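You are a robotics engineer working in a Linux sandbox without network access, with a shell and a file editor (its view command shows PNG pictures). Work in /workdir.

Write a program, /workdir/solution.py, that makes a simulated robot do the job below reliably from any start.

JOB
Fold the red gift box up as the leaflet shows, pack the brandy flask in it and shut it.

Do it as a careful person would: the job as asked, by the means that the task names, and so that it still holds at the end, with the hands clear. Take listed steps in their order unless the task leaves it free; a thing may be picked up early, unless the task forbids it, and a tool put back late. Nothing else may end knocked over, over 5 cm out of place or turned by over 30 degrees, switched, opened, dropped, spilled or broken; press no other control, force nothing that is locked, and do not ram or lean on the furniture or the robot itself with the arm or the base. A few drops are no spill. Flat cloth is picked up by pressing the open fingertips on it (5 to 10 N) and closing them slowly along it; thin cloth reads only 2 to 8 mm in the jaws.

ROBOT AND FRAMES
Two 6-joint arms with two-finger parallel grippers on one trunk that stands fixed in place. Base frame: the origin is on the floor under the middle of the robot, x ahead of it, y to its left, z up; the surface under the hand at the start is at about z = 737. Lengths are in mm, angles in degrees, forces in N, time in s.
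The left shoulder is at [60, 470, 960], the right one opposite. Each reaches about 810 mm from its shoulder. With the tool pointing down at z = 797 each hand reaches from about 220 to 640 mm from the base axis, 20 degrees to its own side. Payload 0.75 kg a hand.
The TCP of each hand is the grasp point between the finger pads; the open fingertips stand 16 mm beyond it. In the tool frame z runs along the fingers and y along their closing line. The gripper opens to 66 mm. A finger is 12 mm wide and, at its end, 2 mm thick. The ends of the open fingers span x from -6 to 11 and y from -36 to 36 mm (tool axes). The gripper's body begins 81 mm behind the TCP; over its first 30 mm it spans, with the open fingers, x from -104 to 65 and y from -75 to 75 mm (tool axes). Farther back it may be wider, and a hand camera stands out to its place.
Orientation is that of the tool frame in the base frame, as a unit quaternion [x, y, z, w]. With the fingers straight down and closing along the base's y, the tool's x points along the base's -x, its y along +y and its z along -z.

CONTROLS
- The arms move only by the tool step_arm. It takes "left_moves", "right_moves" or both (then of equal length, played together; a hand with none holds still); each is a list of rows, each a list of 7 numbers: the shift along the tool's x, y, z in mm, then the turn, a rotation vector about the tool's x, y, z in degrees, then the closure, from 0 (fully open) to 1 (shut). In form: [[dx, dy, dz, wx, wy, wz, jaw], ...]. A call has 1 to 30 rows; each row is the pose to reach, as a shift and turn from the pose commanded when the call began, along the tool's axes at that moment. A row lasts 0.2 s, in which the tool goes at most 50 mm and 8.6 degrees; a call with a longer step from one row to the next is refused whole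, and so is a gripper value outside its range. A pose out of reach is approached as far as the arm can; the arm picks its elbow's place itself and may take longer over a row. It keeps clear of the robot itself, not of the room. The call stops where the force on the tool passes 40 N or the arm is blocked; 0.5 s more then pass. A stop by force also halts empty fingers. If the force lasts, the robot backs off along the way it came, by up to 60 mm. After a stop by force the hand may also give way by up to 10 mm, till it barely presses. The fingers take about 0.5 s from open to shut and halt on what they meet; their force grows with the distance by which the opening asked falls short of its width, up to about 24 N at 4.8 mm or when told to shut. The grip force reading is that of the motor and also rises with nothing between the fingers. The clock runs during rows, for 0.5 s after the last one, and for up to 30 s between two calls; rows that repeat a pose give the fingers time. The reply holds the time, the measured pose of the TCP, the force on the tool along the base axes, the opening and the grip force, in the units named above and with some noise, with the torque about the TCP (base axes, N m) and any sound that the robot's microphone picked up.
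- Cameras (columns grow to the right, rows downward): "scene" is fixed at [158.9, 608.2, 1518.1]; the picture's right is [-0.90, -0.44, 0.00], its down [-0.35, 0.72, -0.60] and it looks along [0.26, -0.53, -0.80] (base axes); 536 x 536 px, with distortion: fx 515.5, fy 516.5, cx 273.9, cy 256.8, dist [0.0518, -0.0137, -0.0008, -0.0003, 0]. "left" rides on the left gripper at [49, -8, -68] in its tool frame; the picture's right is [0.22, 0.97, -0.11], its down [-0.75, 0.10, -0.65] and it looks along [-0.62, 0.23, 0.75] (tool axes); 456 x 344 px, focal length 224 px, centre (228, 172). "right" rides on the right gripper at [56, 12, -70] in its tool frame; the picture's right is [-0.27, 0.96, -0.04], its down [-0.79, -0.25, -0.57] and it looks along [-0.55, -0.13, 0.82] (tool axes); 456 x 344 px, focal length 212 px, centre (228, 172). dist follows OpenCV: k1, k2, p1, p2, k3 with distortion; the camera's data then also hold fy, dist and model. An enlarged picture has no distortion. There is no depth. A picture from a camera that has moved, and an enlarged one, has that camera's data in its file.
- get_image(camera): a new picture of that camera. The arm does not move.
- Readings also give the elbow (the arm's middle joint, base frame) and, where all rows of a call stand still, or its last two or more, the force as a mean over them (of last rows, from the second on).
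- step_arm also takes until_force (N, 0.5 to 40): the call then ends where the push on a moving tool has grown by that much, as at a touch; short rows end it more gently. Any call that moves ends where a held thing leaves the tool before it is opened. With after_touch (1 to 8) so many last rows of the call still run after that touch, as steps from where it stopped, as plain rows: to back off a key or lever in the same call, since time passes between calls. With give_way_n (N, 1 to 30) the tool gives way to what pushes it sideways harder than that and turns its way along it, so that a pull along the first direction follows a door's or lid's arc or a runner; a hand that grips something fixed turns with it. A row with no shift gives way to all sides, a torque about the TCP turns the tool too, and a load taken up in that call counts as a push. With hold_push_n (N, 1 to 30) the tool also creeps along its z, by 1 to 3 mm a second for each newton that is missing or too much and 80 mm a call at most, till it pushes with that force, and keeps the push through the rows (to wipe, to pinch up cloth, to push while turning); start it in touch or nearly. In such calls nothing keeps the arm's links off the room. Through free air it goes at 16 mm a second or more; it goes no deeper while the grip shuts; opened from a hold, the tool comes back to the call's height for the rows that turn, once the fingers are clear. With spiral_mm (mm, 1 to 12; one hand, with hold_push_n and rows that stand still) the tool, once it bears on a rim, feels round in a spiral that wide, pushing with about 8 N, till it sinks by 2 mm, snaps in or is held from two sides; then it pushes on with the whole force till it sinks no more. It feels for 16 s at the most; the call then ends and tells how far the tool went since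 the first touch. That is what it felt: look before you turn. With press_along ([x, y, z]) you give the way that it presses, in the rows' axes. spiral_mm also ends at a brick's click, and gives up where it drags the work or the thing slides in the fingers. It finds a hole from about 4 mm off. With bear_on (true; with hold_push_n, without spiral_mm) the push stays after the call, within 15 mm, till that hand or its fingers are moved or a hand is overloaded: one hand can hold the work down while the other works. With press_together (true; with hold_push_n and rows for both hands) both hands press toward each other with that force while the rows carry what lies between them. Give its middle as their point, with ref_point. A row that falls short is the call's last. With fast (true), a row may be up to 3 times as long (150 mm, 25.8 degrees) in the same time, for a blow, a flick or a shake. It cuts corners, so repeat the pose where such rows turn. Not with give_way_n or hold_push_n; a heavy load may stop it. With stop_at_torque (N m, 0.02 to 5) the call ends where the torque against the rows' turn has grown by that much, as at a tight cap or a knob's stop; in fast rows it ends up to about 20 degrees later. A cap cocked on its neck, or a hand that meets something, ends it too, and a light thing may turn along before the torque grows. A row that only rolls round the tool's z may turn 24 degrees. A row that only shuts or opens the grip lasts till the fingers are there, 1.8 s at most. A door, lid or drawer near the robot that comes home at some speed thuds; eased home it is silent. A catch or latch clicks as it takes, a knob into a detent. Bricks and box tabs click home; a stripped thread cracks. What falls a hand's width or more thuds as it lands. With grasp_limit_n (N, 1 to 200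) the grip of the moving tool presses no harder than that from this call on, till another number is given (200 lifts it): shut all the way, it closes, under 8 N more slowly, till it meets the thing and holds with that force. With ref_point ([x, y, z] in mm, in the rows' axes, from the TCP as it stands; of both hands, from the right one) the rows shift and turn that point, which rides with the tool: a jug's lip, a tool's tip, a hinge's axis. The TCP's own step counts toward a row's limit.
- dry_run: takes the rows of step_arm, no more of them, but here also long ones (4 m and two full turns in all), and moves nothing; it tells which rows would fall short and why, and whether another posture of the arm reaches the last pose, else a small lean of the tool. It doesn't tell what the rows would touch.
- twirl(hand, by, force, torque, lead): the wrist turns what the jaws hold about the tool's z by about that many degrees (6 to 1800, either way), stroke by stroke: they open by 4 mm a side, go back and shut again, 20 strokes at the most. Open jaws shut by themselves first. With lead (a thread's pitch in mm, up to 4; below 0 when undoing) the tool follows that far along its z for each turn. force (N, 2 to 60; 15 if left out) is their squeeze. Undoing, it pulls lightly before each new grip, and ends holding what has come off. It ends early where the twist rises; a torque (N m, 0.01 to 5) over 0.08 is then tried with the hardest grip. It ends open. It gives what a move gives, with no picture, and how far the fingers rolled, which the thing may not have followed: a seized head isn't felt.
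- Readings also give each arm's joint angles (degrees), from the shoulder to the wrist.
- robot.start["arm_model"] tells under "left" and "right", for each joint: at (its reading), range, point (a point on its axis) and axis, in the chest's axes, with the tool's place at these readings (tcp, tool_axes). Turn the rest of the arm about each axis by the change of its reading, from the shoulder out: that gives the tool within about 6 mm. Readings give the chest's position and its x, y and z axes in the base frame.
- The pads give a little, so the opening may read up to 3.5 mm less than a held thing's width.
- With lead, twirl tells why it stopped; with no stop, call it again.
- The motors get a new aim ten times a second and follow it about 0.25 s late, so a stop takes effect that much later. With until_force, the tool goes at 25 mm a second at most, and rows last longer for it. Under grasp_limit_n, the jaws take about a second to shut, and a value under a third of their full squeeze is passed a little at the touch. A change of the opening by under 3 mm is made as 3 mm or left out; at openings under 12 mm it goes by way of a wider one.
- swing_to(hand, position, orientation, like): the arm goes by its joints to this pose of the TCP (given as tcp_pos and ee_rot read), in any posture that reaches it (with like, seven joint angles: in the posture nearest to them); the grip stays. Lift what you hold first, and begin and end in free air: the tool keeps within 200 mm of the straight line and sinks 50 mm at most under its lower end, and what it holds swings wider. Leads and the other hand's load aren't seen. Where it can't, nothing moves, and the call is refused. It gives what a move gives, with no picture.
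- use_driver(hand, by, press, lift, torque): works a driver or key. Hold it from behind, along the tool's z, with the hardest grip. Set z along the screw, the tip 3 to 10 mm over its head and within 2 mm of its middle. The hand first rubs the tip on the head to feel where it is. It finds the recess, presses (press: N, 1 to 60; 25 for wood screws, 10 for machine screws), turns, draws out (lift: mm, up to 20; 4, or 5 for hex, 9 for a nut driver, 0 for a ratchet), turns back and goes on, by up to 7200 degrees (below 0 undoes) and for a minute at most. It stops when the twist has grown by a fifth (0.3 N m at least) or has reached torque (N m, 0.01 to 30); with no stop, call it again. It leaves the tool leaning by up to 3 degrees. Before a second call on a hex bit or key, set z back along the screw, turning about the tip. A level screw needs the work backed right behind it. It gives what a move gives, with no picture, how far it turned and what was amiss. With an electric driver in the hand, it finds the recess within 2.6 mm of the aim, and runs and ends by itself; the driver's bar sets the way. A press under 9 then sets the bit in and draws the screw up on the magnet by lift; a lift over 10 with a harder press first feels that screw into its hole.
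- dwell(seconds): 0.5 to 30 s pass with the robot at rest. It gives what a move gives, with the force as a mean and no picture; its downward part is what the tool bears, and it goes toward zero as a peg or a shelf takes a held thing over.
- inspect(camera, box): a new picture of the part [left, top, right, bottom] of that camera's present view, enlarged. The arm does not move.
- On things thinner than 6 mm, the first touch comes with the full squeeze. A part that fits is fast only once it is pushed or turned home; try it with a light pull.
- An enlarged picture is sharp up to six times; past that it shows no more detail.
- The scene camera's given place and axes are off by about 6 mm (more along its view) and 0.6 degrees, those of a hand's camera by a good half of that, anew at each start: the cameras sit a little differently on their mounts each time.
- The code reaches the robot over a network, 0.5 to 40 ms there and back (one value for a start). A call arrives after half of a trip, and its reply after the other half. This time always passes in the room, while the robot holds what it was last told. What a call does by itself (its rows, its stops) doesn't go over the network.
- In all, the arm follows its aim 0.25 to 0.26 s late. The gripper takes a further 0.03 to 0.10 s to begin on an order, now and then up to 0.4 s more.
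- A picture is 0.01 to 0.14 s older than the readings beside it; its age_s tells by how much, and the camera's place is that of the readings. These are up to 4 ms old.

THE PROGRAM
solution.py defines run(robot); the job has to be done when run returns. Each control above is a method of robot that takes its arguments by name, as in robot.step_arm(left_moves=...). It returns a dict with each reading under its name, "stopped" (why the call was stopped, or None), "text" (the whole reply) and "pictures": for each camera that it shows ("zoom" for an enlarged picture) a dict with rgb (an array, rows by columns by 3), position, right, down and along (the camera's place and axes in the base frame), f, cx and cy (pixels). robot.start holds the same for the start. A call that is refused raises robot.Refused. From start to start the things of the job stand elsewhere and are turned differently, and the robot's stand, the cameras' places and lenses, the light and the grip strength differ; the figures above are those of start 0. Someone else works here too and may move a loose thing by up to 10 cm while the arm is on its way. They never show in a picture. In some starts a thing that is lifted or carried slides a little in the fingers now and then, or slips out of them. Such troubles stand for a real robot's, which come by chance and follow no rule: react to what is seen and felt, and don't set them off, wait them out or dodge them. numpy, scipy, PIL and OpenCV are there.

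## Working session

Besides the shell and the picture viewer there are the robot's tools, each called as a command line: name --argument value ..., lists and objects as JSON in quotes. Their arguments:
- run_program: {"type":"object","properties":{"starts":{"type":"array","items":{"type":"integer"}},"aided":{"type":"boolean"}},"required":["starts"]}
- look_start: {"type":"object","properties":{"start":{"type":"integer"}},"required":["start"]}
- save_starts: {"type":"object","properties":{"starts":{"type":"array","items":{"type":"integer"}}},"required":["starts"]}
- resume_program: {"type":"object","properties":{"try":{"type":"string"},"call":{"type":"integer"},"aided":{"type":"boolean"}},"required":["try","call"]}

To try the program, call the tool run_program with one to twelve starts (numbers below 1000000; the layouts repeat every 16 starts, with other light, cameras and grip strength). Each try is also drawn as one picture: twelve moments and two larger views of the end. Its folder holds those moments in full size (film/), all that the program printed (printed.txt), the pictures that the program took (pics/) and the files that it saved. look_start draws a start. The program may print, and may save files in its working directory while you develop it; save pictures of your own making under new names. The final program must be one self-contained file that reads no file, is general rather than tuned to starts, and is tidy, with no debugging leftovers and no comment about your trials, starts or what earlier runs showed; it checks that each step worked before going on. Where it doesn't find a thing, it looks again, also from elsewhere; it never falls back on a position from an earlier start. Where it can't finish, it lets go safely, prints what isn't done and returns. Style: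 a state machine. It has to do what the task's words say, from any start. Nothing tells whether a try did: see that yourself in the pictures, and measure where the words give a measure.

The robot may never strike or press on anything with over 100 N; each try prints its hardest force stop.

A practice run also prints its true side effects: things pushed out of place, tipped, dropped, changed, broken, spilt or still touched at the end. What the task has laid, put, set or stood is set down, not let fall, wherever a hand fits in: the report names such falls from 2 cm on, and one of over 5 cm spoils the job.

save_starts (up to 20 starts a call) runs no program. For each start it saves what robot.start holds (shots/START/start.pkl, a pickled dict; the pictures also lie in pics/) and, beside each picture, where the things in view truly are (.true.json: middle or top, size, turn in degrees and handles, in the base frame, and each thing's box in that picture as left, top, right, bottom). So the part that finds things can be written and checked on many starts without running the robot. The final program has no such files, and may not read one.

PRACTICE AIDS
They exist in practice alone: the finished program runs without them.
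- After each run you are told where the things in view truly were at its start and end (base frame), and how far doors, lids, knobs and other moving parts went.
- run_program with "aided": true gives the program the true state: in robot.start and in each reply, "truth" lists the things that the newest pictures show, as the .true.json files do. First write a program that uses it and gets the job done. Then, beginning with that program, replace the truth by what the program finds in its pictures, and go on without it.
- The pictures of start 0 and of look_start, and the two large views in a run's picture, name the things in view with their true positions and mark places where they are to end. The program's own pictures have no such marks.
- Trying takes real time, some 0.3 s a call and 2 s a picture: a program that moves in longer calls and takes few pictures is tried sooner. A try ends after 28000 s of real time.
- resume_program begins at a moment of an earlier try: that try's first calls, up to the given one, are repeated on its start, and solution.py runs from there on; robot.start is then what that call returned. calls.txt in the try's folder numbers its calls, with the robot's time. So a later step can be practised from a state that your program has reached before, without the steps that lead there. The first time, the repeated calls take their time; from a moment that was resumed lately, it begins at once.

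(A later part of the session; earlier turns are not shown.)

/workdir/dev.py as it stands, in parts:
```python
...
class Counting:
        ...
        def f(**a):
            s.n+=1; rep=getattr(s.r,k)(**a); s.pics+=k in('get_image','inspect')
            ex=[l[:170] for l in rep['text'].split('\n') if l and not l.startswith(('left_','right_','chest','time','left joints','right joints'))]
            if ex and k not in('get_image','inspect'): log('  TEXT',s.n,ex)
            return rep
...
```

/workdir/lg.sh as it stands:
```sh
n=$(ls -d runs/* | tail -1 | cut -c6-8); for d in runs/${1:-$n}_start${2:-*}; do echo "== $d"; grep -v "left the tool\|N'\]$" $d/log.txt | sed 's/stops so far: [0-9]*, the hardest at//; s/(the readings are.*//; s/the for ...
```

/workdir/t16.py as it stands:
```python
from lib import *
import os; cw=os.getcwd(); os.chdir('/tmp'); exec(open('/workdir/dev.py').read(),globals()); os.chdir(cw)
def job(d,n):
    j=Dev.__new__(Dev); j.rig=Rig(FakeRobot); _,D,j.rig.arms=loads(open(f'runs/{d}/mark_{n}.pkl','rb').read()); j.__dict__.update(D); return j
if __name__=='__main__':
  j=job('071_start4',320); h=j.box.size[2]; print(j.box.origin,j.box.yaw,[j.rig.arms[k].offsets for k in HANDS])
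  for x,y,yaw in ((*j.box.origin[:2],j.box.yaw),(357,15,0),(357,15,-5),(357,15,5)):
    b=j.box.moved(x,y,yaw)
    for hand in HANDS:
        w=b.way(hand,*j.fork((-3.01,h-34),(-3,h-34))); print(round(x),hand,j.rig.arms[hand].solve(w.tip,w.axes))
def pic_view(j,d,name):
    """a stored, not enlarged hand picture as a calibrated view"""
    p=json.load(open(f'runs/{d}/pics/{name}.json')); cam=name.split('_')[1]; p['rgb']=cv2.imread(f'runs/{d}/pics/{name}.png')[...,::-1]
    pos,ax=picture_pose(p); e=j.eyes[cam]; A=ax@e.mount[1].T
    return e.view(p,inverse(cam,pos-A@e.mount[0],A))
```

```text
truly, at the end (base frame, mm): red gift box middle [334.0, 9.0, 746.0], turned -75.0 degrees; red gift box right wall top middle [355.0, -74.0, 801.0], turned to 83.5 degrees (shut 90.0, open 0.0); red gift box right front ear middle [324.0, -82.0, 772.0], turned to 89.5 degrees (shut 90.0, open 0.0); red gift box right outer wall middle [356.0, -77.0, 774.0], turned to 89.5 degrees (shut 90.0, open 0.0); red gift box right lid wing middle [353.0, -67.0, 778.0], turned to 88.8 degrees (shut 90.0, open 0.0); red gift box right inner wall middle [355.0, -70.0, 775.0], turned to 95.7 degrees (shut 90.0, open 0.0); red gift box lid middle [334.0, 9.0, 798.0], turned to 91.1 degrees (shut 90.0, open 0.0); red gift box front wall middle [280.0, -5.0, 773.0], turned to 89.1 degrees (shut 90.0, open 0.0); red gift box tuck flap middle [283.0, -5.0, 772.0], turned to 88.4 degrees (shut 90.0, open 0.0); red gift box back wall middle [387.0, 23.0, 774.0], turned to 91.4 degrees (shut 90.0, open 0.0); red gift box left wall top middle [312.0, 92.0, 800.0], turned to 89.1 degrees (shut 90.0, open 0.0); red gift box left lid wing middle [314.0, 84.0, 778.0], turned to 88.8 degrees (shut 90.0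, open 0.0); red gift box left front ear middle [281.0, 83.0, 772.0], turned to 89.5 degrees (shut 90.0, open 0.0); red gift box left inner wall middle [313.0, 88.0, 774.0], turned to 90.1 degrees (shut 90.0, open 0.0); red gift box left outer wall middle [311.0, 95.0, 774.0], turned to 89.5 degrees (shut 90.0, open 0.0); red gift box left back ear middle [342.0, 99.0, 771.0], turned to 89.5 degrees (shut 90.0, open 0.0)
truly, parts that move: red gift box back wall turns from 90 (shut) to 0 (open) degrees: -0 at the start, -0.1 to 137.1 on the way, 91.4 at the end; red gift box left outer wall turns from 90 (shut) to 0 (open) degrees: -0 at the start, -6.8 to 90.5 on the way, 89.5 at the end; red gift box front wall turns from 90 (shut) to 0 (open) degrees: 0 at the start, 0 to 91.2 on the way, 89.1 at the end; red gift box left back ear turns from 90 (shut) to 0 (open) degrees: 0 at the start, -3.6 to 153.9 on the way, 89.5 at the end; red gift box left wall top turns from 90 (shut) to 0 (open) degrees: -0 at the start, -2.6 to 128.6 on the way, 89.1 at the end; red gift box left front ear turns from 90 (shut) to 0 (open) degrees: -0 at the start, -0 to 156.6 on the way, 89.5 at the end; red gift box right front ear turns from 90 (shut) to 0 (open) degrees: -0 at the start, -0 to 147.3 on the way, 89.5 at the end; red gift box right outer wall turns from 90 (shut) to 0 (open) degrees: -0 at the start, -4 to 90.5 on the way, 89.5 at the end

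start 163: the program ran to its end; ended at 1261 s after 590 calls; force stops 0; side effects: none; picture: runs/077_start163/film.png
truly, at the start (base frame, mm): red gift box middle [276.0, 203.0, 743.0], turned -75.0 degrees; brandy flask middle [449.0, 6.0, 754.0], turned 12.0 degrees; red gift box inside top [280.0, 204.0, 745.0], turned -75.0 degrees; red gift box right inner wall middle [322.0, 35.0, 743.0], turned to -0.0 degrees (shut 90.0, open 0.0); red gift box right wall top middle [314.0, 63.0, 743.0], turned to -0.0 degrees (shut 90.0, open 0.0); red gift box right outer wall middle [306.0, 92.0, 743.0], turned to -0.0 degrees (shut 90.0, open 0.0); red gift box right back ear middle [381.0, 120.0, 743.0], turned to 0.0 degrees (shut 90.0, open 0.0); red gift box right front ear middle [228.0, 78.0, 743.0], turned to -0.0 degrees (shut 90.0, open 0.0); red gift box right lid wing middle [456.0, 153.0, 743.0], turned to 0.0 degrees (shut 90.0, open 0.0); red gift box left back ear middle [323.0, 328.0, 743.0], turned to 0.0 degrees (shut 90.0, open 0.0); red gift box left inner wall middle [229.0, 372.0, 743.0], turned to -0.0 degrees (shut 90.0, open 0.0); red gift box left wall top middle [237.0, 343.0, 743.0], turned to -0.0 degrees (shut 90.0, open 0.0); red gift box left outer wall middle [245.0, 314.0, 743.0], turned to -0.0 degrees (shut 90.0, open 0.0); red gift box left lid wing middle [405.0, 339.0, 743.0], turned to 0.0 degrees (shut 90.0, open 0.0); red gift box back wall middle [354.0, 225.0, 743.0], turned to -0.0 degrees (shut 90.0, open 0.0); red gift box front wall middle [199.0, 182.0, 743.0], turned to 0.0 degrees (shut 90.0, open 0.0)
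truly, at the end (base frame, mm): red gift box middle [342.0, 13.0, 743.0], turned -81.0 degrees; red gift box right wall top middle [355.0, -71.0, 797.0], turned to 89.6 degrees (shut 90.0, open 0.0); red gift box right front ear middle [325.0, -75.0, 769.0], turned to 89.4 degrees (shut 90.0, open 0.0); red gift box right outer wall middle [356.0, -74.0, 770.0], turned to 89.5 degrees (shut 90.0, open 0.0); red gift box right lid wing middle [354.0, -63.0, 775.0], turned to 88.8 degrees (shut 90.0, open 0.0); red gift box right inner wall middle [355.0, -67.0, 771.0], turned to 89.7 degrees (shut 90.0, open 0.0); red gift box lid middle [343.0, 13.0, 795.0], turned to 91.2 degrees (shut 90.0, open 0.0); red gift box front wall middle [289.0, 5.0, 770.0], turned to 89.0 degrees (shut 90.0, open 0.0); red gift box tuck flap middle [292.0, 5.0, 769.0], turned to 88.3 degrees (shut 90.0, open 0.0); red gift box back wall middle [395.0, 21.0, 770.0], turned to 91.4 degrees (shut 90.0, open 0.0); red gift box left wall top middle [329.0, 97.0, 797.0], turned to 89.9 degrees (shut 90.0, open 0.0); red gift box left lid wing middle [330.0, 90.0, 775.0], turned to 88.8 degrees (shut 90.0, open 0.0); red gift box left inner wall middle [330.0, 93.0, 771.0], turned to 89.4 degrees (shut 90.0, open 0.0); red gift box left front ear middle [299.0, 92.0, 769.0], turned to 89.4 degrees (shut 90.0, open 0.0); red gift box left outer wall middle [329.0, 101.0, 770.0], turned to 89.5 degrees (shut 90.0, open 0.0); red gift box left back ear middle [359.0, 102.0, 768.0], turned to 89.5 degrees (shut 90.0, open 0.0)
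truly, parts that move: red gift box right inner wall turns from 90 (shut) to 0 (open) degrees: -0 at the start, -0 to 123.3 on the way, 89.7 at the end; red gift box right wall top turns from 90 (shut) to 0 (open) degrees: -0 at the start, -3 to 127.6 on the way, 89.6 at the end; red gift box right outer wall turns from 90 (shut) to 0 (open) degrees: -0 at the start, -5.3 to 90.5 on the way, 89.5 at the end; red gift box right back ear turns from 90 (shut) to 0 (open) degrees: 0 at the start, -3.3 to 150.9 on the way, 89.5 at the end; red gift box right front ear turns from 90 (shut) to 0 (open) degrees: -0 at the start, -0 to 150.1 on the way, 89.4 at the end; red gift box right lid wing turns from 90 (shut) to 0 (open) degrees: 0 at the start, -0.4 to 109.8 on the way, 88.8 at the end; red gift box left back ear turns from 90 (shut) to 0 (open) degrees: 0 at the start, -3.3 to 152.3 on the way, 89.5 at the end; red gift box left inner wall turns from 90 (shut) to 0 (open) degrees: -0 at the start, -0 to 109.8 on the way, 89.4 at the end

start 164: the program ran to its end; ended at 1424 s after 645 calls; force stops 1, the hardest at 40 N; side effects: none; picture: runs/077_start164/film.png
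truly, at the start (base frame, mm): red gift box middle [289.0, 98.0, 745.0], turned -99.0 degrees; brandy flask middle [391.0, -246.0, 756.0], turned 98.0 degrees; red gift box inside top [294.0, 97.0, 746.0], turned -99.0 degrees; red gift box left back ear middle [384.0, 203.0, 745.0], turned to 0.0 degrees (shut 90.0, open 0.0); red gift box left lid wing middle [462.0, 176.0, 745.0], turned to 0.0 degrees (shut 90.0, open 0.0); red gift box back wall middle [368.0, 86.0, 745.0], turned to -0.0 degrees (shut 90.0, open 0.0); red gift box left outer wall middle [307.0, 218.0, 745.0], turned to -0.0 degrees (shut 90.0, open 0.0); red gift box left wall top middle [311.0, 245.0, 745.0], turned to 0.0 degrees (shut 90.0, open 0.0); red gift box lid middle [445.0, 75.0, 745.0], turned to -0.0 degrees (shut 90.0, open 0.0); red gift box left inner wall middle [315.0, 271.0, 745.0], turned to 0.0 degrees (shut 90.0, open 0.0); red gift box left front ear middle [230.0, 226.0, 745.0], turned to -0.0 degrees (shut 90.0, open 0.0); red gift box tuck flap middle [519.0, 63.0, 745.0], turned to 0.0 degrees (shut 90.0, open 0.0); red gift box front wall middle [211.0, 110.0, 745.0], turned to 0.0 degrees (shut 90.0, open 0.0); red gift box right inner wall middle [264.0, -75.0, 745.0], turned to 0.0 degrees (shut 90.0, open 0.0); red gift box right wall top middle [267.0, -49.0, 745.0], turned to 0.0 degrees (shut 90.0, open 0.0); red gift box right back ear middle [349.0, -30.0, 745.0], turned to 0.0 degrees (shut 90.0, open 0.0)
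truly, at the end (base frame, mm): red gift box middle [343.0, 36.0, 744.0], turned -79.0 degrees; brandy flask middle [345.0, 35.0, 758.0], turned 100.0 degrees; red gift box inside top [348.0, 37.0, 746.0], turned -79.0 degrees; red gift box right wall top middle [362.0, -56.0, 792.0], turned to 91.3 degrees (shut 90.0, open 0.0); red gift box right front ear middle [330.0, -63.0, 767.0], turned to 89.5 degrees (shut 90.0, open 0.0); red gift box right outer wall middle [362.0, -60.0, 768.0], turned to 89.4 degrees (shut 90.0, open 0.0); red gift box right lid wing middle [360.0, -49.0, 773.0], turned to 88.6 degrees (shut 90.0, open 0.0); red gift box right inner wall middle [361.0, -53.0, 769.0], turned to 87.8 degrees (shut 90.0, open 0.0); red gift box right back ear middle [393.0, -50.0, 766.0], turned to 89.5 degrees (shut 90.0, open 0.0); red gift box front wall middle [288.0, 25.0, 768.0], turned to 88.9 degrees (shut 90.0, open 0.0); red gift box tuck flap middle [291.0, 25.0, 767.0], turned to 88.6 degrees (shut 90.0, open 0.0); red gift box lid middle [344.0, 36.0, 790.0], turned to 90.9 degrees (shut 90.0, open 0.0); red gift box back wall middle [398.0, 47.0, 768.0], turned to 91.6 degrees (shut 90.0, open 0.0); red gift box left wall top middle [325.0, 128.0, 792.0], turned to 85.5 degrees (shut 90.0, open 0.0); red gift box left lid wing middle [327.0, 121.0, 773.0], turned to 88.6 degrees (shut 90.0, open 0.0); red gift box left inner wall middle [326.0, 125.0, 770.0], turned to 93.6 degrees (shut 90.0, open 0.0)
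truly, parts that move: red gift box left back ear turns from 90 (shut) to 0 (open) degrees: 0 at the start, -4.1 to 151.8 on the way, 89.5 at the end; red gift box left lid wing turns from 90 (shut) to 0 (open) degrees: 0 at the start, -2.4 to 121.9 on the way, 88.6 at the end; red gift box back wall turns from 90 (shut) to 0 (open) degrees: -0 at the start, -0.1 to 137.2 on the way, 91.6 at the end; red gift box left outer wall turns from 90 (shut) to 0 (open) degrees: -0 at the start, -4.5 to 90.5 on the way, 89.4 at the end; red gift box left wall top turns from 90 (shut) to 0 (open) degrees: 0 at the start, -1.8 to 130.2 on the way, 85.5 at the end; red gift box lid turns from 90 (shut) to 0 (open) degrees: -0 at the start, -56 to 90.9 on the way, 90.9 at the end; red gift box left inner wall turns from 90 (shut) to 0 (open) degrees: 0 at the start, -0.5 to 110.2 on the way, 93.6 at the end; red gift box left front ear turns from 90 (shut) to 0 (open) degrees: -0 at the start, -0.2 to 160.4 on the way, 89.5 at the end
fold the side walls: stopped in row 8 (right hand): the force on the tool passed its limit at 40 N (the readings are from after the stop); the commanded pose is now the measured one

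start 166: the program ran to its end; ended at 1232 s after 569 calls; force stops 0; side effects: none; picture: runs/077_start166/film.png
truly, at the start (base frame, mm): red gift box middle [430.0, 172.0, 734.0], turned -68.0 degrees; brandy flask middle [504.0, -69.0, 745.0], turned 79.0 degrees; red gift box inside top [434.0, 174.0, 736.0], turned -68.0 degrees; red gift box left wall top middle [377.0, 307.0, 734.0], turned to 0.0 degrees (shut 90.0, open 0.0); red gift box left inner wall middle [368.0, 331.0, 734.0], turned to 0.0 degrees (shut 90.0, open 0.0); red gift box left outer wall middle [387.0, 282.0, 734.0], turned to -0.0 degrees (shut 90.0, open 0.0); red gift box left front ear middle [322.0, 250.0, 734.0], turned to -0.0 degrees (shut 90.0, open 0.0); red gift box left back ear middle [456.0, 303.0, 734.0], turned to 0.0 degrees (shut 90.0, open 0.0); red gift box front wall middle [362.0, 146.0, 734.0], turned to 0.0 degrees (shut 90.0, open 0.0); red gift box right front ear middle [405.0, 41.0, 734.0], turned to -0.0 degrees (shut 90.0, open 0.0); red gift box left lid wing middle [530.0, 319.0, 734.0], turned to 0.0 degrees (shut 90.0, open 0.0); red gift box back wall middle [499.0, 200.0, 734.0], turned to -0.0 degrees (shut 90.0, open 0.0); red gift box lid middle [565.0, 226.0, 734.0], turned to -0.0 degrees (shut 90.0, open 0.0); red gift box right outer wall middle [474.0, 63.0, 734.0], turned to -0.0 degrees (shut 90.0, open 0.0); red gift box right wall top middle [484.0, 38.0, 734.0], turned to 0.0 degrees (shut 90.0, open 0.0); red gift box right inner wall middle [493.0, 14.0, 734.0], turned to 0.0 degrees (shut 90.0, open 0.0)
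truly, at the end (base frame, mm): red gift box middle [348.0, 22.0, 734.0], turned -79.0 degrees; red gift box inside top [352.0, 23.0, 736.0], turned -79.0 degrees; red gift box right wall top middle [365.0, -67.0, 781.0], turned to 93.0 degrees (shut 90.0, open 0.0); red gift box right front ear middle [337.0, -73.0, 757.0], turned to 89.4 degrees (shut 90.0, open 0.0); red gift box right outer wall middle [366.0, -71.0, 758.0], turned to 89.4 degrees (shut 90.0, open 0.0); red gift box right lid wing middle [364.0, -60.0, 762.0], turned to 88.5 degrees (shut 90.0, open 0.0); red gift box lid middle [348.0, 22.0, 779.0], turned to 91.2 degrees (shut 90.0, open 0.0); red gift box front wall middle [298.0, 12.0, 757.0], turned to 89.0 degrees (shut 90.0, open 0.0); red gift box tuck flap middle [301.0, 13.0, 756.0], turned to 88.3 degrees (shut 90.0, open 0.0); red gift box back wall middle [397.0, 32.0, 758.0], turned to 91.6 degrees (shut 90.0, open 0.0); red gift box left wall top middle [331.0, 112.0, 781.0], turned to 94.8 degrees (shut 90.0, open 0.0); red gift box left lid wing middle [332.0, 104.0, 762.0], turned to 88.4 degrees (shut 90.0, open 0.0); red gift box left front ear middle [302.0, 106.0, 757.0], turned to 89.4 degrees (shut 90.0, open 0.0); red gift box left inner wall middle [331.0, 108.0, 758.0], turned to 84.4 degrees (shut 90.0, open 0.0); red gift box left outer wall middle [330.0, 115.0, 758.0], turned to 89.4 degrees (shut 90.0, open 0.0); red gift box left back ear middle [358.0, 117.0, 756.0], turned to 89.4 degrees (shut 90.0, open 0.0)
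truly, parts that move: red gift box left wall top turns from 90 (shut) to 0 (open) degrees: 0 at the start, 0 to 137.2 on the way, 94.8 at the end; red gift box left inner wall turns from 90 (shut) to 0 (open) degrees: 0 at the start, 0 to 96.1 on the way, 84.4 at the end; red gift box left outer wall turns from 90 (shut) to 0 (open) degrees: -0 at the start, -9.6 to 90.5 on the way, 89.4 at the end; red gift box left front ear turns from 90 (shut) to 0 (open) degrees: -0 at the start, -0 to 156.2 on the way, 89.4 at the end; red gift box left back ear turns from 90 (shut) to 0 (open) degrees: 0 at the start, -5 to 151.9 on the way, 89.4 at the end; red gift box front wall turns from 90 (shut) to 0 (open) degrees: 0 at the start, 0 to 91.6 on the way, 89 at the end; red gift box right front ear turns from 90 (shut) to 0 (open) degrees: -0 at the start, -0 to 158.2 on the way, 89.4 at the end; red gift box left lid wing turns from 90 (shut) to 0 (open) degrees: 0 at the start, -1.1 to 108.9 on the way, 88.4 at the end

start 168: the program ran to its end; ended at 1258 s after 579 calls; force stops 0; side effects: none; picture: runs/077_start168/film.png
truly, at the start (base frame, mm): red gift box middle [257.0, 127.0, 740.0], turned -81.0 degrees; brandy flask middle [360.0, -132.0, 751.0], turned -105.0 degrees; red gift box inside top [261.0, 128.0, 742.0], turned -81.0 degrees; red gift box left lid wing middle [395.0, 252.0, 740.0], turned to 0.0 degrees (shut 90.0, open 0.0); red gift box left back ear middle [314.0, 251.0, 740.0], turned to 0.0 degrees (shut 90.0, open 0.0); red gift box right wall top middle [281.0, -20.0, 740.0], turned to -0.0 degrees (shut 90.0, open 0.0); red gift box right inner wall middle [285.0, -47.0, 740.0], turned to 0.0 degrees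 (shut 90.0, open 0.0); red gift box right outer wall middle [276.0, 9.0, 740.0], turned to -0.0 degrees (shut 90.0, open 0.0); red gift box right front ear middle [199.0, 3.0, 740.0], turned to -0.0 degrees (shut 90.0, open 0.0); red gift box right back ear middle [351.0, 28.0, 740.0], turned to 0.0 degrees (shut 90.0, open 0.0); red gift box lid middle [411.0, 152.0, 740.0], turned to -0.0 degrees (shut 90.0, open 0.0); red gift box left wall top middle [232.0, 273.0, 740.0], turned to -0.0 degrees (shut 90.0, open 0.0); red gift box left inner wall middle [228.0, 301.0, 740.0], turned to 0.0 degrees (shut 90.0, open 0.0); red gift box tuck flap middle [483.0, 164.0, 740.0], turned to -0.0 degrees (shut 90.0, open 0.0); red gift box left outer wall middle [237.0, 245.0, 740.0], turned to -0.0 degrees (shut 90.0, open 0.0); leaflet middle [664.0, 321.0, 871.0], turned -81.0 degrees
truly, at the end (base frame, mm): red gift box middle [336.0, 24.0, 740.0], turned -80.0 degrees; brandy flask middle [338.0, 20.0, 754.0], turned -80.0 degrees; red gift box inside top [340.0, 25.0, 742.0], turned -80.0 degrees; red gift box right wall top middle [352.0, -65.0, 791.0], turned to 94.5 degrees (shut 90.0, open 0.0); red gift box right front ear middle [322.0, -71.0, 765.0], turned to 89.4 degrees (shut 90.0, open 0.0); red gift box right outer wall middle [353.0, -69.0, 766.0], turned to 89.5 degrees (shut 90.0, open 0.0); red gift box right lid wing middle [351.0, -58.0, 770.0], turned to 88.5 degrees (shut 90.0, open 0.0); red gift box right inner wall middle [352.0, -62.0, 766.0], turned to 84.8 degrees (shut 90.0, open 0.0); red gift box right back ear middle [382.0, -60.0, 764.0], turned to 89.5 degrees (shut 90.0, open 0.0); red gift box lid middle [336.0, 24.0, 789.0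], turned to 91.1 degrees (shut 90.0, open 0.0); red gift box front wall middle [283.0, 14.0, 765.0], turned to 89.0 degrees (shut 90.0, open 0.0); red gift box tuck flap middle [286.0, 14.0, 764.0], turned to 88.4 degrees (shut 90.0, open 0.0); red gift box back wall middle [388.0, 33.0, 766.0], turned to 91.5 degrees (shut 90.0, open 0.0); red gift box left wall top middle [320.0, 113.0, 791.0], turned to 94.7 degrees (shut 90.0, open 0.0); red gift box left lid wing middle [321.0, 105.0, 770.0], turned to 88.5 degrees (shut 90.0, open 0.0); red gift box left inner wall middle [320.0, 109.0, 766.0], turned to 84.7 degrees (shut 90.0, open 0.0)
truly, parts that move: red gift box left lid wing turns from 90 (shut) to 0 (open) degrees: 0 at the start, 0 to 112.6 on the way, 88.5 at the end; red gift box left back ear turns from 90 (shut) to 0 (open) degrees: 0 at the start, -4.5 to 151.3 on the way, 89.5 at the end; red gift box right wall top turns from 90 (shut) to 0 (open) degrees: -0 at the start, -2 to 132.8 on the way, 94.5 at the end; red gift box right inner wall turns from 90 (shut) to 0 (open) degrees: 0 at the start, 0 to 121.1 on the way, 84.8 at the end; red gift box right outer wall turns from 90 (shut) to 0 (open) degrees: -0 at the start, -4.5 to 90.5 on the way, 89.5 at the end; red gift box right front ear turns from 90 (shut) to 0 (open) degrees: -0 at the start, -0 to 152.7 on the way, 89.4 at the end; red gift box right back ear turns from 90 (shut) to 0 (open) degrees: 0 at the start, -4.5 to 148.7 on the way, 89.5 at the end; red gift box lid turns from 90 (shut) to 0 (open) degrees: -0 at the start, -56.6 to 91.1 on the way, 91.1 at the end

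start 170: the program ran to its end; ended at 204 s after 117 calls; force stops 0; side effects: none; picture: runs/077_start170/film.png
truly, at the start (base frame, mm): red gift box middle [320.0, 106.0, 735.0], turned -48.0 degrees; brandy flask middle [334.0, -264.0, 746.0], turned 29.0 degrees; red gift box inside top [323.0, 108.0, 736.0], turned -48.0 degrees; red gift box back wall middle [377.0, 157.0, 735.0], turned to -0.0 degrees (shut 90.0, open 0.0); red gift box lid middle [432.0, 208.0, 735.0], turned to -0.0 degrees (shut 90.0, open 0.0); red gift box left back ear middle [303.0, 236.0, 735.0], turned to 0.0 degrees (shut 90.0, open 0.0); red gift box left lid wing middle [369.0, 278.0, 735.0], turned to 0.0 degrees (shut 90.0, open 0.0); red gift box right front ear middle [338.0, -25.0, 735.0], turned to -0.0 degrees (shut 90.0, open 0.0); red gift box left outer wall middle [244.0, 189.0, 735.0], turned to -0.0 degrees (shut 90.0, open 0.0); red gift box tuck flap middle [485.0, 256.0, 735.0], turned to -0.0 degrees (shut 90.0, open 0.0); red gift box left wall top middle [226.0, 209.0, 735.0], turned to 0.0 degrees (shut 90.0, open 0.0); red gift box right lid wing middle [497.0, 139.0, 735.0], turned to 0.0 degrees (shut 90.0, open 0.0); red gift box right back ear middle [449.0, 76.0, 735.0], turned to 0.0 degrees (shut 90.0, open 0.0); red gift box left inner wall middle [208.0, 228.0, 735.0], turned to 0.0 degrees (shut 90.0, open 0.0); red gift box right inner wall middle [432.0, -17.0, 735.0], turned to 0.0 degrees (shut 90.0, open 0.0); red gift box right wall top middle [415.0, 2.0, 735.0], turned to 0.0 degrees (shut 90.0, open 0.0)
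truly, at the end (base frame, mm): red gift box middle [320.0, 106.0, 735.0], turned -48.0 degrees; brandy flask middle [334.0, -264.0, 746.0], turned 29.0 degrees; red gift box inside top [323.0, 108.0, 736.0], turned -48.0 degrees
truly, parts that move: red gift box back wall turns from 90 (shut) to 0 (open) degrees: -0 at the start, -0 to -0 on the way, -0 at the end; red gift box lid turns from 90 (shut) to 0 (open) degrees: -0 at the start, -0 to -0 on the way, -0 at the end; red gift box left back ear turns from 90 (shut) to 0 (open) degrees: 0 at the start, 0 to 0 on the way, 0 at the end; red gift box left lid wing turns from 90 (shut) to 0 (open) degrees: 0 at the start, 0 to 0 on the way, 0 at the end; red gift box right front ear turns from 90 (shut) to 0 (open) degrees: -0 at the start, -0 to -0 on the way, -0 at the end; red gift box left outer wall turns from 90 (shut) to 0 (open) degrees: -0 at the start, -0 to -0 on the way, -0 at the end; red gift box tuck flap turns from 90 (shut) to 0 (open) degrees: -0 at the start, -0 to -0 on the way, -0 at the end; red gift box left wall top turns from 90 (shut) to 0 (open) degrees: 0 at the start, 0 to 0 on the way, 0 at the end
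clear the table: there is no place to put the flask aside
clear the table: there is no place to put the flask aside
clear the table: there is no place to put the flask aside
clear the table: there is no place to put the flask aside

start 172: the program ran to its end; ended at 1241 s after 582 calls; force stops 0; side effects: none; picture: runs/077_start172/film.png
truly, at the start (base frame, mm): red gift box middle [405.0, 160.0, 737.0], turned -65.0 degrees; brandy flask middle [466.0, -223.0, 748.0], turned -19.0 degrees; red gift box inside top [408.0, 161.0, 738.0], turned -65.0 degrees; red gift box left outer wall middle [356.0, 266.0, 737.0], turned to -0.0 degrees (shut 90.0, open 0.0); red gift box left front ear middle [288.0, 226.0, 737.0], turned to -0.0 degrees (shut 90.0, open 0.0); red gift box front wall middle [333.0, 127.0, 737.0], turned to 0.0 degrees (shut 90.0, open 0.0); red gift box left wall top middle [344.0, 293.0, 737.0], turned to -0.0 degrees (shut 90.0, open 0.0); red gift box right front ear middle [379.0, 28.0, 737.0], turned to -0.0 degrees (shut 90.0, open 0.0); red gift box left back ear middle [430.0, 291.0, 737.0], turned to 0.0 degrees (shut 90.0, open 0.0); red gift box back wall middle [477.0, 193.0, 737.0], turned to -0.0 degrees (shut 90.0, open 0.0); red gift box left inner wall middle [332.0, 319.0, 737.0], turned to -0.0 degrees (shut 90.0, open 0.0); red gift box right inner wall middle [478.0, 0.0, 737.0], turned to -0.0 degrees (shut 90.0, open 0.0); red gift box right wall top middle [466.0, 26.0, 737.0], turned to -0.0 degrees (shut 90.0, open 0.0); red gift box right outer wall middle [453.0, 54.0, 737.0], turned to -0.0 degrees (shut 90.0, open 0.0); red gift box left lid wing middle [508.0, 314.0, 737.0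], turned to 0.0 degrees (shut 90.0, open 0.0); red gift box lid middle [548.0, 225.0, 737.0], turned to -0.0 degrees (shut 90.0, open 0.0)
truly, at the end (base frame, mm): red gift box middle [341.0, 15.0, 737.0], turned -82.0 degrees; red gift box inside top [345.0, 15.0, 738.0], turned -82.0 degrees; red gift box right wall top middle [353.0, -71.0, 790.0], turned to 89.2 degrees (shut 90.0, open 0.0); red gift box right front ear middle [323.0, -75.0, 762.0], turned to 89.4 degrees (shut 90.0, open 0.0); red gift box right outer wall middle [353.0, -74.0, 764.0], turned to 89.5 degrees (shut 90.0, open 0.0); red gift box right lid wing middle [352.0, -63.0, 768.0], turned to 88.8 degrees (shut 90.0, open 0.0); red gift box right inner wall middle [352.0, -67.0, 764.0], turned to 90.0 degrees (shut 90.0, open 0.0); red gift box right back ear middle [382.0, -67.0, 761.0], turned to 89.5 degrees (shut 90.0, open 0.0); red gift box lid middle [341.0, 15.0, 788.0], turned to 91.2 degrees (shut 90.0, open 0.0); red gift box front wall middle [288.0, 7.0, 763.0], turned to 89.0 degrees (shut 90.0, open 0.0); red gift box tuck flap middle [291.0, 8.0, 762.0], turned to 88.3 degrees (shut 90.0, open 0.0); red gift box back wall middle [393.0, 22.0, 764.0], turned to 91.4 degrees (shut 90.0, open 0.0); red gift box left wall top middle [329.0, 101.0, 790.0], turned to 94.7 degrees (shut 90.0, open 0.0); red gift box left lid wing middle [330.0, 93.0, 768.0], turned to 88.2 degrees (shut 90.0, open 0.0); red gift box left front ear middle [299.0, 96.0, 762.0], turned to 89.4 degrees (shut 90.0, open 0.0); red gift box left inner wall middle [329.0, 97.0, 764.0], turned to 85.0 degrees (shut 90.0, open 0.0)
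truly, parts that move: red gift box left outer wall turns from 90 (shut) to 0 (open) degrees: -0 at the start, -14.1 to 90.5 on the way, 89.5 at the end; red gift box left front ear turns from 90 (shut) to 0 (open) degrees: -0 at the start, -0 to 150 on the way, 89.4 at the end; red gift box front wall turns from 90 (shut) to 0 (open) degrees: 0 at the start, 0 to 91.1 on the way, 89 at the end; red gift box left wall top turns from 90 (shut) to 0 (open) degrees: -0 at the start, -0.4 to 134.7 on the way, 94.7 at the end; red gift box right front ear turns from 90 (shut) to 0 (open) degrees: -0 at the start, -0 to 152.9 on the way, 89.4 at the end; red gift box left back ear turns from 90 (shut) to 0 (open) degrees: 0 at the start, -3.7 to 151.8 on the way, 89.5 at the end; red gift box back wall turns from 90 (shut) to 0 (open) degrees: -0 at the start, -0.2 to 137.1 on the way, 91.4 at the end; red gift box left inner wall turns from 90 (shut) to 0 (open) degrees: -0 at the start, -0 to 91.9 on the way, 85 at the end

start 173: the program ran to its end; ended at 1239 s after 561 calls; force stops 0; side effects: none; picture: runs/077_start173/film.png
truly, at the start (base frame, mm): red gift box middle [325.0, 136.0, 743.0], turned -106.0 degrees; brandy flask middle [273.0, -199.0, 754.0], turned 48.0 degrees; red gift box inside top [329.0, 135.0, 744.0], turned -106.0 degrees; red gift box right inner wall middle [277.0, -33.0, 743.0], turned to 0.0 degrees (shut 90.0, open 0.0); red gift box right wall top middle [285.0, -6.0, 743.0], turned to -0.0 degrees (shut 90.0, open 0.0); red gift box right back ear middle [367.0, 10.0, 743.0], turned to 0.0 degrees (shut 90.0, open 0.0); red gift box right outer wall middle [293.0, 23.0, 743.0], turned to -0.0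 degrees (shut 90.0, open 0.0); red gift box right lid wing middle [445.0, -1.0, 743.0], turned to 0.0 degrees (shut 90.0, open 0.0); red gift box right front ear middle [223.0, 50.0, 743.0], turned to -0.0 degrees (shut 90.0, open 0.0); red gift box back wall middle [399.0, 115.0, 743.0], turned to -0.0 degrees (shut 90.0, open 0.0); red gift box front wall middle [252.0, 157.0, 743.0], turned to 0.0 degrees (shut 90.0, open 0.0); red gift box left outer wall middle [357.0, 249.0, 743.0], turned to -0.0 degrees (shut 90.0, open 0.0); red gift box lid middle [471.0, 95.0, 743.0], turned to -0.0 degrees (shut 90.0, open 0.0); red gift box left front ear middle [283.0, 262.0, 743.0], turned to -0.0 degrees (shut 90.0, open 0.0); red gift box left wall top middle [365.0, 278.0, 743.0], turned to -0.0 degrees (shut 90.0, open 0.0); red gift box left back ear middle [427.0, 222.0, 743.0], turned to 0.0 degrees (shut 90.0, open 0.0)
truly, at the end (base frame, mm): red gift box middle [336.0, 11.0, 743.0], turned -76.0 degrees; red gift box inside top [340.0, 12.0, 744.0], turned -76.0 degrees; red gift box right wall top middle [357.0, -75.0, 795.0], turned to 93.6 degrees (shut 90.0, open 0.0); red gift box right front ear middle [329.0, -82.0, 768.0], turned to 89.4 degrees (shut 90.0, open 0.0); red gift box right outer wall middle [358.0, -78.0, 769.0], turned to 89.5 degrees (shut 90.0, open 0.0); red gift box right lid wing middle [355.0, -67.0, 774.0], turned to 88.7 degrees (shut 90.0, open 0.0); red gift box right inner wall middle [356.0, -71.0, 769.0], turned to 85.6 degrees (shut 90.0, open 0.0); red gift box right back ear middle [384.0, -68.0, 767.0], turned to 89.4 degrees (shut 90.0, open 0.0); red gift box lid middle [336.0, 11.0, 792.0], turned to 91.3 degrees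 (shut 90.0, open 0.0); red gift box front wall middle [286.0, -1.0, 769.0], turned to 89.0 degrees (shut 90.0, open 0.0); red gift box tuck flap middle [289.0, 0.0, 768.0], turned to 88.2 degrees (shut 90.0, open 0.0); red gift box back wall middle [384.0, 23.0, 769.0], turned to 91.4 degrees (shut 90.0, open 0.0); red gift box left wall top middle [315.0, 98.0, 795.0], turned to 94.2 degrees (shut 90.0, open 0.0); red gift box left lid wing middle [317.0, 90.0, 774.0], turned to 88.6 degrees (shut 90.0, open 0.0); red gift box left inner wall middle [316.0, 94.0, 769.0], turned to 85.0 degrees (shut 90.0, open 0.0); red gift box left outer wall middle [314.0, 101.0, 769.0], turned to 89.5 degrees (shut 90.0, open 0.0)
truly, parts that move: red gift box right inner wall turns from 90 (shut) to 0 (open) degrees: 0 at the start, 0 to 122.8 on the way, 85.6 at the end; red gift box right wall top turns from 90 (shut) to 0 (open) degrees: -0 at the start, -4 to 125.6 on the way, 93.6 at the end; red gift box right back ear turns from 90 (shut) to 0 (open) degrees: 0 at the start, -3.7 to 149.3 on the way, 89.4 at the end; red gift box right outer wall turns from 90 (shut) to 0 (open) degrees: -0 at the start, -1.9 to 90.5 on the way, 89.5 at the end; red gift box right lid wing turns from 90 (shut) to 0 (open) degrees: 0 at the start, 0 to 107.4 on the way, 88.7 at the end; red gift box right front ear turns from 90 (shut) to 0 (open) degrees: -0 at the start, -0 to 153 on the way, 89.4 at the end; red gift box back wall turns from 90 (shut) to 0 (open) degrees: -0 at the start, -0 to 137.1 on the way, 91.4 at the end; red gift box front wall turns from 90 (shut) to 0 (open) degrees: 0 at the start, 0 to 91 on the way, 89 at the end

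start 174: the program ran to its end; ended at 1211 s after 558 calls; force stops 0; side effects: none; picture: runs/077_start174/film.png
truly, at the start (base frame, mm): red gift box middle [366.0, 102.0, 748.0], turned -89.0 degrees; brandy flask middle [475.0, -140.0, 759.0], turned 167.0 degrees; red gift box inside top [370.0, 102.0, 749.0], turned -89.0 degrees; red gift box left outer wall middle [363.0, 223.0, 748.0], turned to -0.0 degrees (shut 90.0, open 0.0); red gift box right inner wall middle [370.0, -78.0, 748.0], turned to 0.0 degrees (shut 90.0, open 0.0); red gift box left wall top middle [363.0, 253.0, 748.0], turned to -0.0 degrees (shut 90.0, open 0.0); red gift box left back ear middle [442.0, 218.0, 748.0], turned to 0.0 degrees (shut 90.0, open 0.0); red gift box right wall top middle [369.0, -49.0, 748.0], turned to -0.0 degrees (shut 90.0, open 0.0); red gift box left front ear middle [285.0, 214.0, 748.0], turned to -0.0 degrees (shut 90.0, open 0.0); red gift box left inner wall middle [362.0, 283.0, 748.0], turned to -0.0 degrees (shut 90.0, open 0.0); red gift box right outer wall middle [368.0, -19.0, 748.0], turned to -0.0 degrees (shut 90.0, open 0.0); red gift box back wall middle [446.0, 104.0, 748.0], turned to -0.0 degrees (shut 90.0, open 0.0); red gift box right front ear middle [290.0, -13.0, 748.0], turned to -0.0 degrees (shut 90.0, open 0.0); red gift box front wall middle [286.0, 101.0, 748.0], turned to 0.0 degrees (shut 90.0, open 0.0); red gift box left lid wing middle [523.0, 208.0, 748.0], turned to 0.0 degrees (shut 90.0, open 0.0); red gift box right back ear middle [447.0, -10.0, 748.0], turned to 0.0 degrees (shut 90.0, open 0.0)
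truly, at the end (base frame, mm): red gift box middle [348.0, 18.0, 748.0], turned -77.0 degrees; brandy flask middle [349.0, 15.0, 762.0], turned -76.0 degrees; red gift box inside top [352.0, 19.0, 749.0], turned -77.0 degrees; red gift box right wall top middle [369.0, -71.0, 801.0], turned to 94.2 degrees (shut 90.0, open 0.0); red gift box right front ear middle [339.0, -78.0, 773.0], turned to 89.4 degrees (shut 90.0, open 0.0); red gift box right outer wall middle [370.0, -74.0, 775.0], turned to 89.5 degrees (shut 90.0, open 0.0); red gift box right lid wing middle [367.0, -64.0, 779.0], turned to 88.8 degrees (shut 90.0, open 0.0); red gift box right inner wall middle [368.0, -67.0, 775.0], turned to 85.1 degrees (shut 90.0, open 0.0); red gift box right back ear middle [398.0, -64.0, 772.0], turned to 89.5 degrees (shut 90.0, open 0.0); red gift box lid middle [349.0, 18.0, 799.0], turned to 91.2 degrees (shut 90.0, open 0.0); red gift box front wall middle [296.0, 6.0, 774.0], turned to 89.0 degrees (shut 90.0, open 0.0); red gift box tuck flap middle [299.0, 6.0, 773.0], turned to 88.3 degrees (shut 90.0, open 0.0); red gift box back wall middle [399.0, 29.0, 775.0], turned to 91.4 degrees (shut 90.0, open 0.0); red gift box left wall top middle [328.0, 106.0, 801.0], turned to 94.5 degrees (shut 90.0, open 0.0); red gift box left lid wing middle [329.0, 99.0, 779.0], turned to 88.4 degrees (shut 90.0, open 0.0); red gift box left inner wall middle [329.0, 103.0, 775.0], turned to 85.1 degrees (shut 90.0, open 0.0)
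truly, parts that move: red gift box left outer wall turns from 90 (shut) to 0 (open) degrees: -0 at the start, -6.6 to 90.4 on the way, 89.5 at the end; red gift box right inner wall turns from 90 (shut) to 0 (open) degrees: 0 at the start, 0 to 121.8 on the way, 85.1 at the end; red gift box left wall top turns from 90 (shut) to 0 (open) degrees: -0 at the start, -0.2 to 127.6 on the way, 94.5 at the end; red gift box left back ear turns from 90 (shut) to 0 (open) degrees: 0 at the start, -3.7 to 154.5 on the way, 89.5 at the end; red gift box right wall top turns from 90 (shut) to 0 (open) degrees: -0 at the start, -2.2 to 124.6 on the way, 94.2 at the end; red gift box left front ear turns from 90 (shut) to 0 (open) degrees: -0 at the start, -0 to 152.2 on the way, 89.4 at the end; red gift box left inner wall turns from 90 (shut) to 0 (open) degrees: -0 at the start, -0 to 104.8 on the way, 85.1 at the end; red gift box right outer wall turns from 90 (shut) to 0 (open) degrees: -0 at the start, -5.6 to 90.5 on the way, 89.5 at the end

start 175: the program ran to its end; ended at 1318 s after 611 calls; force stops 0; side effects: none; picture: runs/077_start175/film.png
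truly, at the start (base frame, mm): red gift box middle [325.0, 116.0, 741.0], turned -86.0 degrees; brandy flask middle [440.0, -109.0, 752.0], turned -63.0 degrees; red gift box inside top [329.0, 116.0, 742.0], turned -86.0 degrees; red gift box right inner wall middle [338.0, -52.0, 741.0], turned to 0.0 degrees (shut 90.0, open 0.0); red gift box right wall top middle [336.0, -27.0, 741.0], turned to 0.0 degrees (shut 90.0, open 0.0); red gift box right outer wall middle [334.0, -2.0, 741.0], turned to -0.0 degrees (shut 90.0, open 0.0); red gift box right back ear middle [404.0, 8.0, 741.0], turned to 0.0 degrees (shut 90.0, open 0.0); red gift box right front ear middle [263.0, -2.0, 741.0], turned to -0.0 degrees (shut 90.0, open 0.0); red gift box left back ear middle [387.0, 233.0, 741.0], turned to 0.0 degrees (shut 90.0, open 0.0); red gift box right lid wing middle [474.0, 27.0, 741.0], turned to 0.0 degrees (shut 90.0, open 0.0); red gift box left outer wall middle [317.0, 233.0, 741.0], turned to -0.0 degrees (shut 90.0, open 0.0); red gift box left wall top middle [315.0, 259.0, 741.0], turned to 0.0 degrees (shut 90.0, open 0.0); red gift box left inner wall middle [313.0, 283.0, 741.0], turned to 0.0 degrees (shut 90.0, open 0.0); red gift box back wall middle [397.0, 121.0, 741.0], turned to -0.0 degrees (shut 90.0, open 0.0); red gift box left lid wing middle [460.0, 225.0, 741.0], turned to 0.0 degrees (shut 90.0, open 0.0); red gift box left front ear middle [247.0, 223.0, 741.0], turned to -0.0 degrees (shut 90.0, open 0.0)
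truly, at the end (base frame, mm): red gift box middle [342.0, 39.0, 741.0], turned -79.0 degrees; brandy flask middle [340.0, 37.0, 755.0], turned -81.0 degrees; red gift box inside top [346.0, 40.0, 742.0], turned -79.0 degrees; red gift box right wall top middle [360.0, -51.0, 785.0], turned to 91.1 degrees (shut 90.0, open 0.0); red gift box right front ear middle [332.0, -56.0, 762.0], turned to 89.4 degrees (shut 90.0, open 0.0); red gift box right outer wall middle [360.0, -54.0, 763.0], turned to 89.3 degrees (shut 90.0, open 0.0); red gift box right lid wing middle [358.0, -43.0, 767.0], turned to 88.4 degrees (shut 90.0, open 0.0); red gift box right inner wall middle [359.0, -47.0, 764.0], turned to 88.0 degrees (shut 90.0, open 0.0); red gift box right back ear middle [386.0, -46.0, 761.0], turned to 89.4 degrees (shut 90.0, open 0.0); red gift box front wall middle [293.0, 30.0, 763.0], turned to 89.0 degrees (shut 90.0, open 0.0); red gift box lid middle [342.0, 39.0, 783.0], turned to 91.3 degrees (shut 90.0, open 0.0); red gift box tuck flap middle [296.0, 30.0, 762.0], turned to 88.1 degrees (shut 90.0, open 0.0); red gift box back wall middle [390.0, 49.0, 763.0], turned to 91.5 degrees (shut 90.0, open 0.0); red gift box left wall top middle [324.0, 130.0, 785.0], turned to 94.6 degrees (shut 90.0, open 0.0); red gift box left lid wing middle [326.0, 122.0, 768.0], turned to 88.4 degrees (shut 90.0, open 0.0); red gift box left inner wall middle [325.0, 126.0, 763.0], turned to 84.5 degrees (shut 90.0, open 0.0)
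truly, parts that move: red gift box right inner wall turns from 90 (shut) to 0 (open) degrees: 0 at the start, 0 to 120.5 on the way, 88 at the end; red gift box right wall top turns from 90 (shut) to 0 (open) degrees: 0 at the start, -1.1 to 91.3 on the way, 91.1 at the end; red gift box right outer wall turns from 90 (shut) to 0 (open) degrees: -0 at the start, -6.4 to 90.6 on the way, 89.3 at the end; red gift box right back ear turns from 90 (shut) to 0 (open) degrees: 0 at the start, -4.8 to 137.8 on the way, 89.4 at the end; red gift box right front ear turns from 90 (shut) to 0 (open) degrees: -0 at the start, -0 to 156.3 on the way, 89.4 at the end; red gift box left back ear turns from 90 (shut) to 0 (open) degrees: 0 at the start, -4.8 to 148.5 on the way, 89.4 at the end; red gift box right lid wing turns from 90 (shut) to 0 (open) degrees: 0 at the start, -1.8 to 103 on the way, 88.4 at the end; red gift box left outer wall turns from 90 (shut) to 0 (open) degrees: -0 at the start, -9.2 to 90.6 on the way, 89.4 at the end
```

```bash
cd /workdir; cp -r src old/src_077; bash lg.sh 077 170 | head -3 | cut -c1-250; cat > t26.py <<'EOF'
from t16 import *
j=job('077_start170',min(n for n in (int(f.split('_')[-1][:-4]) for f in glob.glob('runs/077_start170/mark_*')) if n>0))
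print(j.leaflet,j.flask); print((j.table[60:125:8,38:130:10]).round())
EOF
python t26.py; grep -h "^box" runs/077_start*/log.txt | cut -c45-; grep -B4 -A1 "TROUBLE" runs/077_start164/full.txt | cut -c1-130; grep "kink_side\|raise_side\|roll_side" runs/077_start161/full.txt | head -14 | cut -c1-120
```

```text
== runs/077_start170
#0 things; box [321. 104. 732.] 42 [180. 106.  48.] flask (array([ 330., -265.]), 30) leaf [550.  40.] -2 edge 200
#81 table;   TROUBLE 81 ['clear_table', 'move_flask_aside', 'parking_move'] there is no place to put the flask aside
Place(origin=array([550.,  40., 732.]), yaw=-2) Place(origin=array([ 330., -265.,  732.]), yaw=30)
[[-198. -154. -111.  -68.  -40.  -15.   10.   35.   60.   85.]
 [-218. -174. -131.  -88.  -44.   -1.   42.   69.   94.  119.]
 [-238. -194. -151. -108.  -64.  -21.   22.   65.  109.  152.]
 [-258. -214. -171. -128.  -84.  -41.    2.   45.   89.  132.]
 [-278. -234. -191. -148. -104.  -61.  -18.   25.   69.  112.]
 [-298. -254. -211. -168. -124.  -81.  -38.    5.   49.   92.]
 [-318. -274. -231. -188. -144. -101.  -58.  -15.   29.   72.]
 [-338. -294. -251. -208. -164. -121.  -78.  -35.    9.   52.]
 [-358. -314. -271. -228. -184. -141.  -98.  -55.  -11.   32.]]
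sk (array([ 430., -132.]), 160) leaf [665. 145.] 0 edge 240
ask (array([ 415., -240.]), -160) leaf [650. 110.] 5 edge 250
sk (array([ 525., -238.]), -30) leaf [665. 185.] -7 edge 220
sk (array([450.,   2.]), 10) leaf [620. 230.] 5 edge 215
sk (array([ 390., -245.]), 100) leaf [600. 115.] -7 edge 185
sk (array([500., -70.]), 80) leaf [665. 340.] 6 edge 295
k (array([ 365., -130.]), -110) leaf [575. 315.] 9 edge 185
sk (array([ 330., -265.]), 30) leaf [550.  40.] -2 edge 200
sk (array([ 462., -228.]), -30) leaf [700. 180.] 2 edge 280
ask (array([ 278., -195.]), 50) leaf [605. 125.] -4 edge 185
k (array([ 475., -145.]), 170) leaf [630. 245.] 9 edge 235
k (array([ 432., -105.]), -60) leaf [575. 105.] -13 edge 185
285 raise_side+10 rbe=88 ro=86 [-1 35 3] t2 l -55,53,16 g3 F4 r -24,83,55 g41 F7
286 roll_side+3 rbe=95 rfe=106 ro=92 [-1 37 3] t1 l -55,54,15 g3 F4 r -17,81,49 g41 F9
  TEXT 287 ['stops so far: 1, the hardest at 40 N', 'stopped in row 8 (right hand): the force on the tool passed its limit at 40 N
287 roll_side+4 rbe=98 rfe=133 ri=9 rt=11 [11 49 6] t1 l -43,60,14 g4 F3 r -1,71,58 g34 F6
  TROUBLE 287 ['fold_side', 'roll_side', 'go', 'go'] stopped in row 8 (right hand): the force on the tool passed its limit at 40 N
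  TEXT 289 ['stops so far: 1, the hardest at 40 N']
275 kink_side+9 [-0 -1 0] t0 l -50,38,18 g2 F12 r -18,182,42 g66 F6
276 kink_side+10 ro=58 [1 0 0] t0 l -49,39,18 g2 F13 r -15,94,57 g66 F9
277 kink_side+12 rbe=82 ri=24 ro=75 rt=70 [-0 0 0] t0 l -49,39,18 g2 F13 r -17,35,77 g40 F9
278 kink_side+12 back=69 rbe=69 ri=70 ro=46 rt=46 [1 0 0] t0 l -49,39,18 g2 F14 r -17,63,74 g37 F31
279 kink_side+15 rbe=73 [1 0 0] t0 l -49,39,18 g2 F13 r -18,62,74 g37 F26
280 kink_side+16 rbe=68 ri=39 ro=38 rt=42 [1 0 0] t0 l -49,39,18 g2 F14 r -15,165,117 g66 F9
282 raise_side+7 [1 0 0] t0 l -49,39,18 g2 F13 r -17,173,33 g39 F7
283 raise_side+8 back=74 rbe=124 ri=21 ro=64 rt=88 [1 0 0] t0 l -49,39,18 g2 F13 r -17,115,34 g40 F17
284 raise_side+10 rbe=94 ri=38 ro=91 rt=45 [1 0 0] t0 l -49,39,18 g2 F13 r -19,85,50 g39 F8
285 roll_side+3 ri=41 rt=50 [1 0 0] t0 l -49,39,18 g2 F13 r -15,76,45 g42 F7
286 roll_side+4 rbe=89 ri=90 ro=88 rt=58 [1 0 0] t0 l -49,39,18 g2 F13 r -6,81,12 g37 F8
346 kink_side+9 [-0 -0 -0] t0 l -18,182,40 g66 F7 r -49,32,23 g2 F9
347 kink_side+10 lo=61 [-0 -1 -0] t0 l -16,93,58 g66 F10 r -49,32,23 g2 F11
348 kink_side+12 li=20 lo=73 lt=75 [-0 -1 -0] t0 l -17,36,75 g40 F10 r -49,33,23 g2 F10
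```

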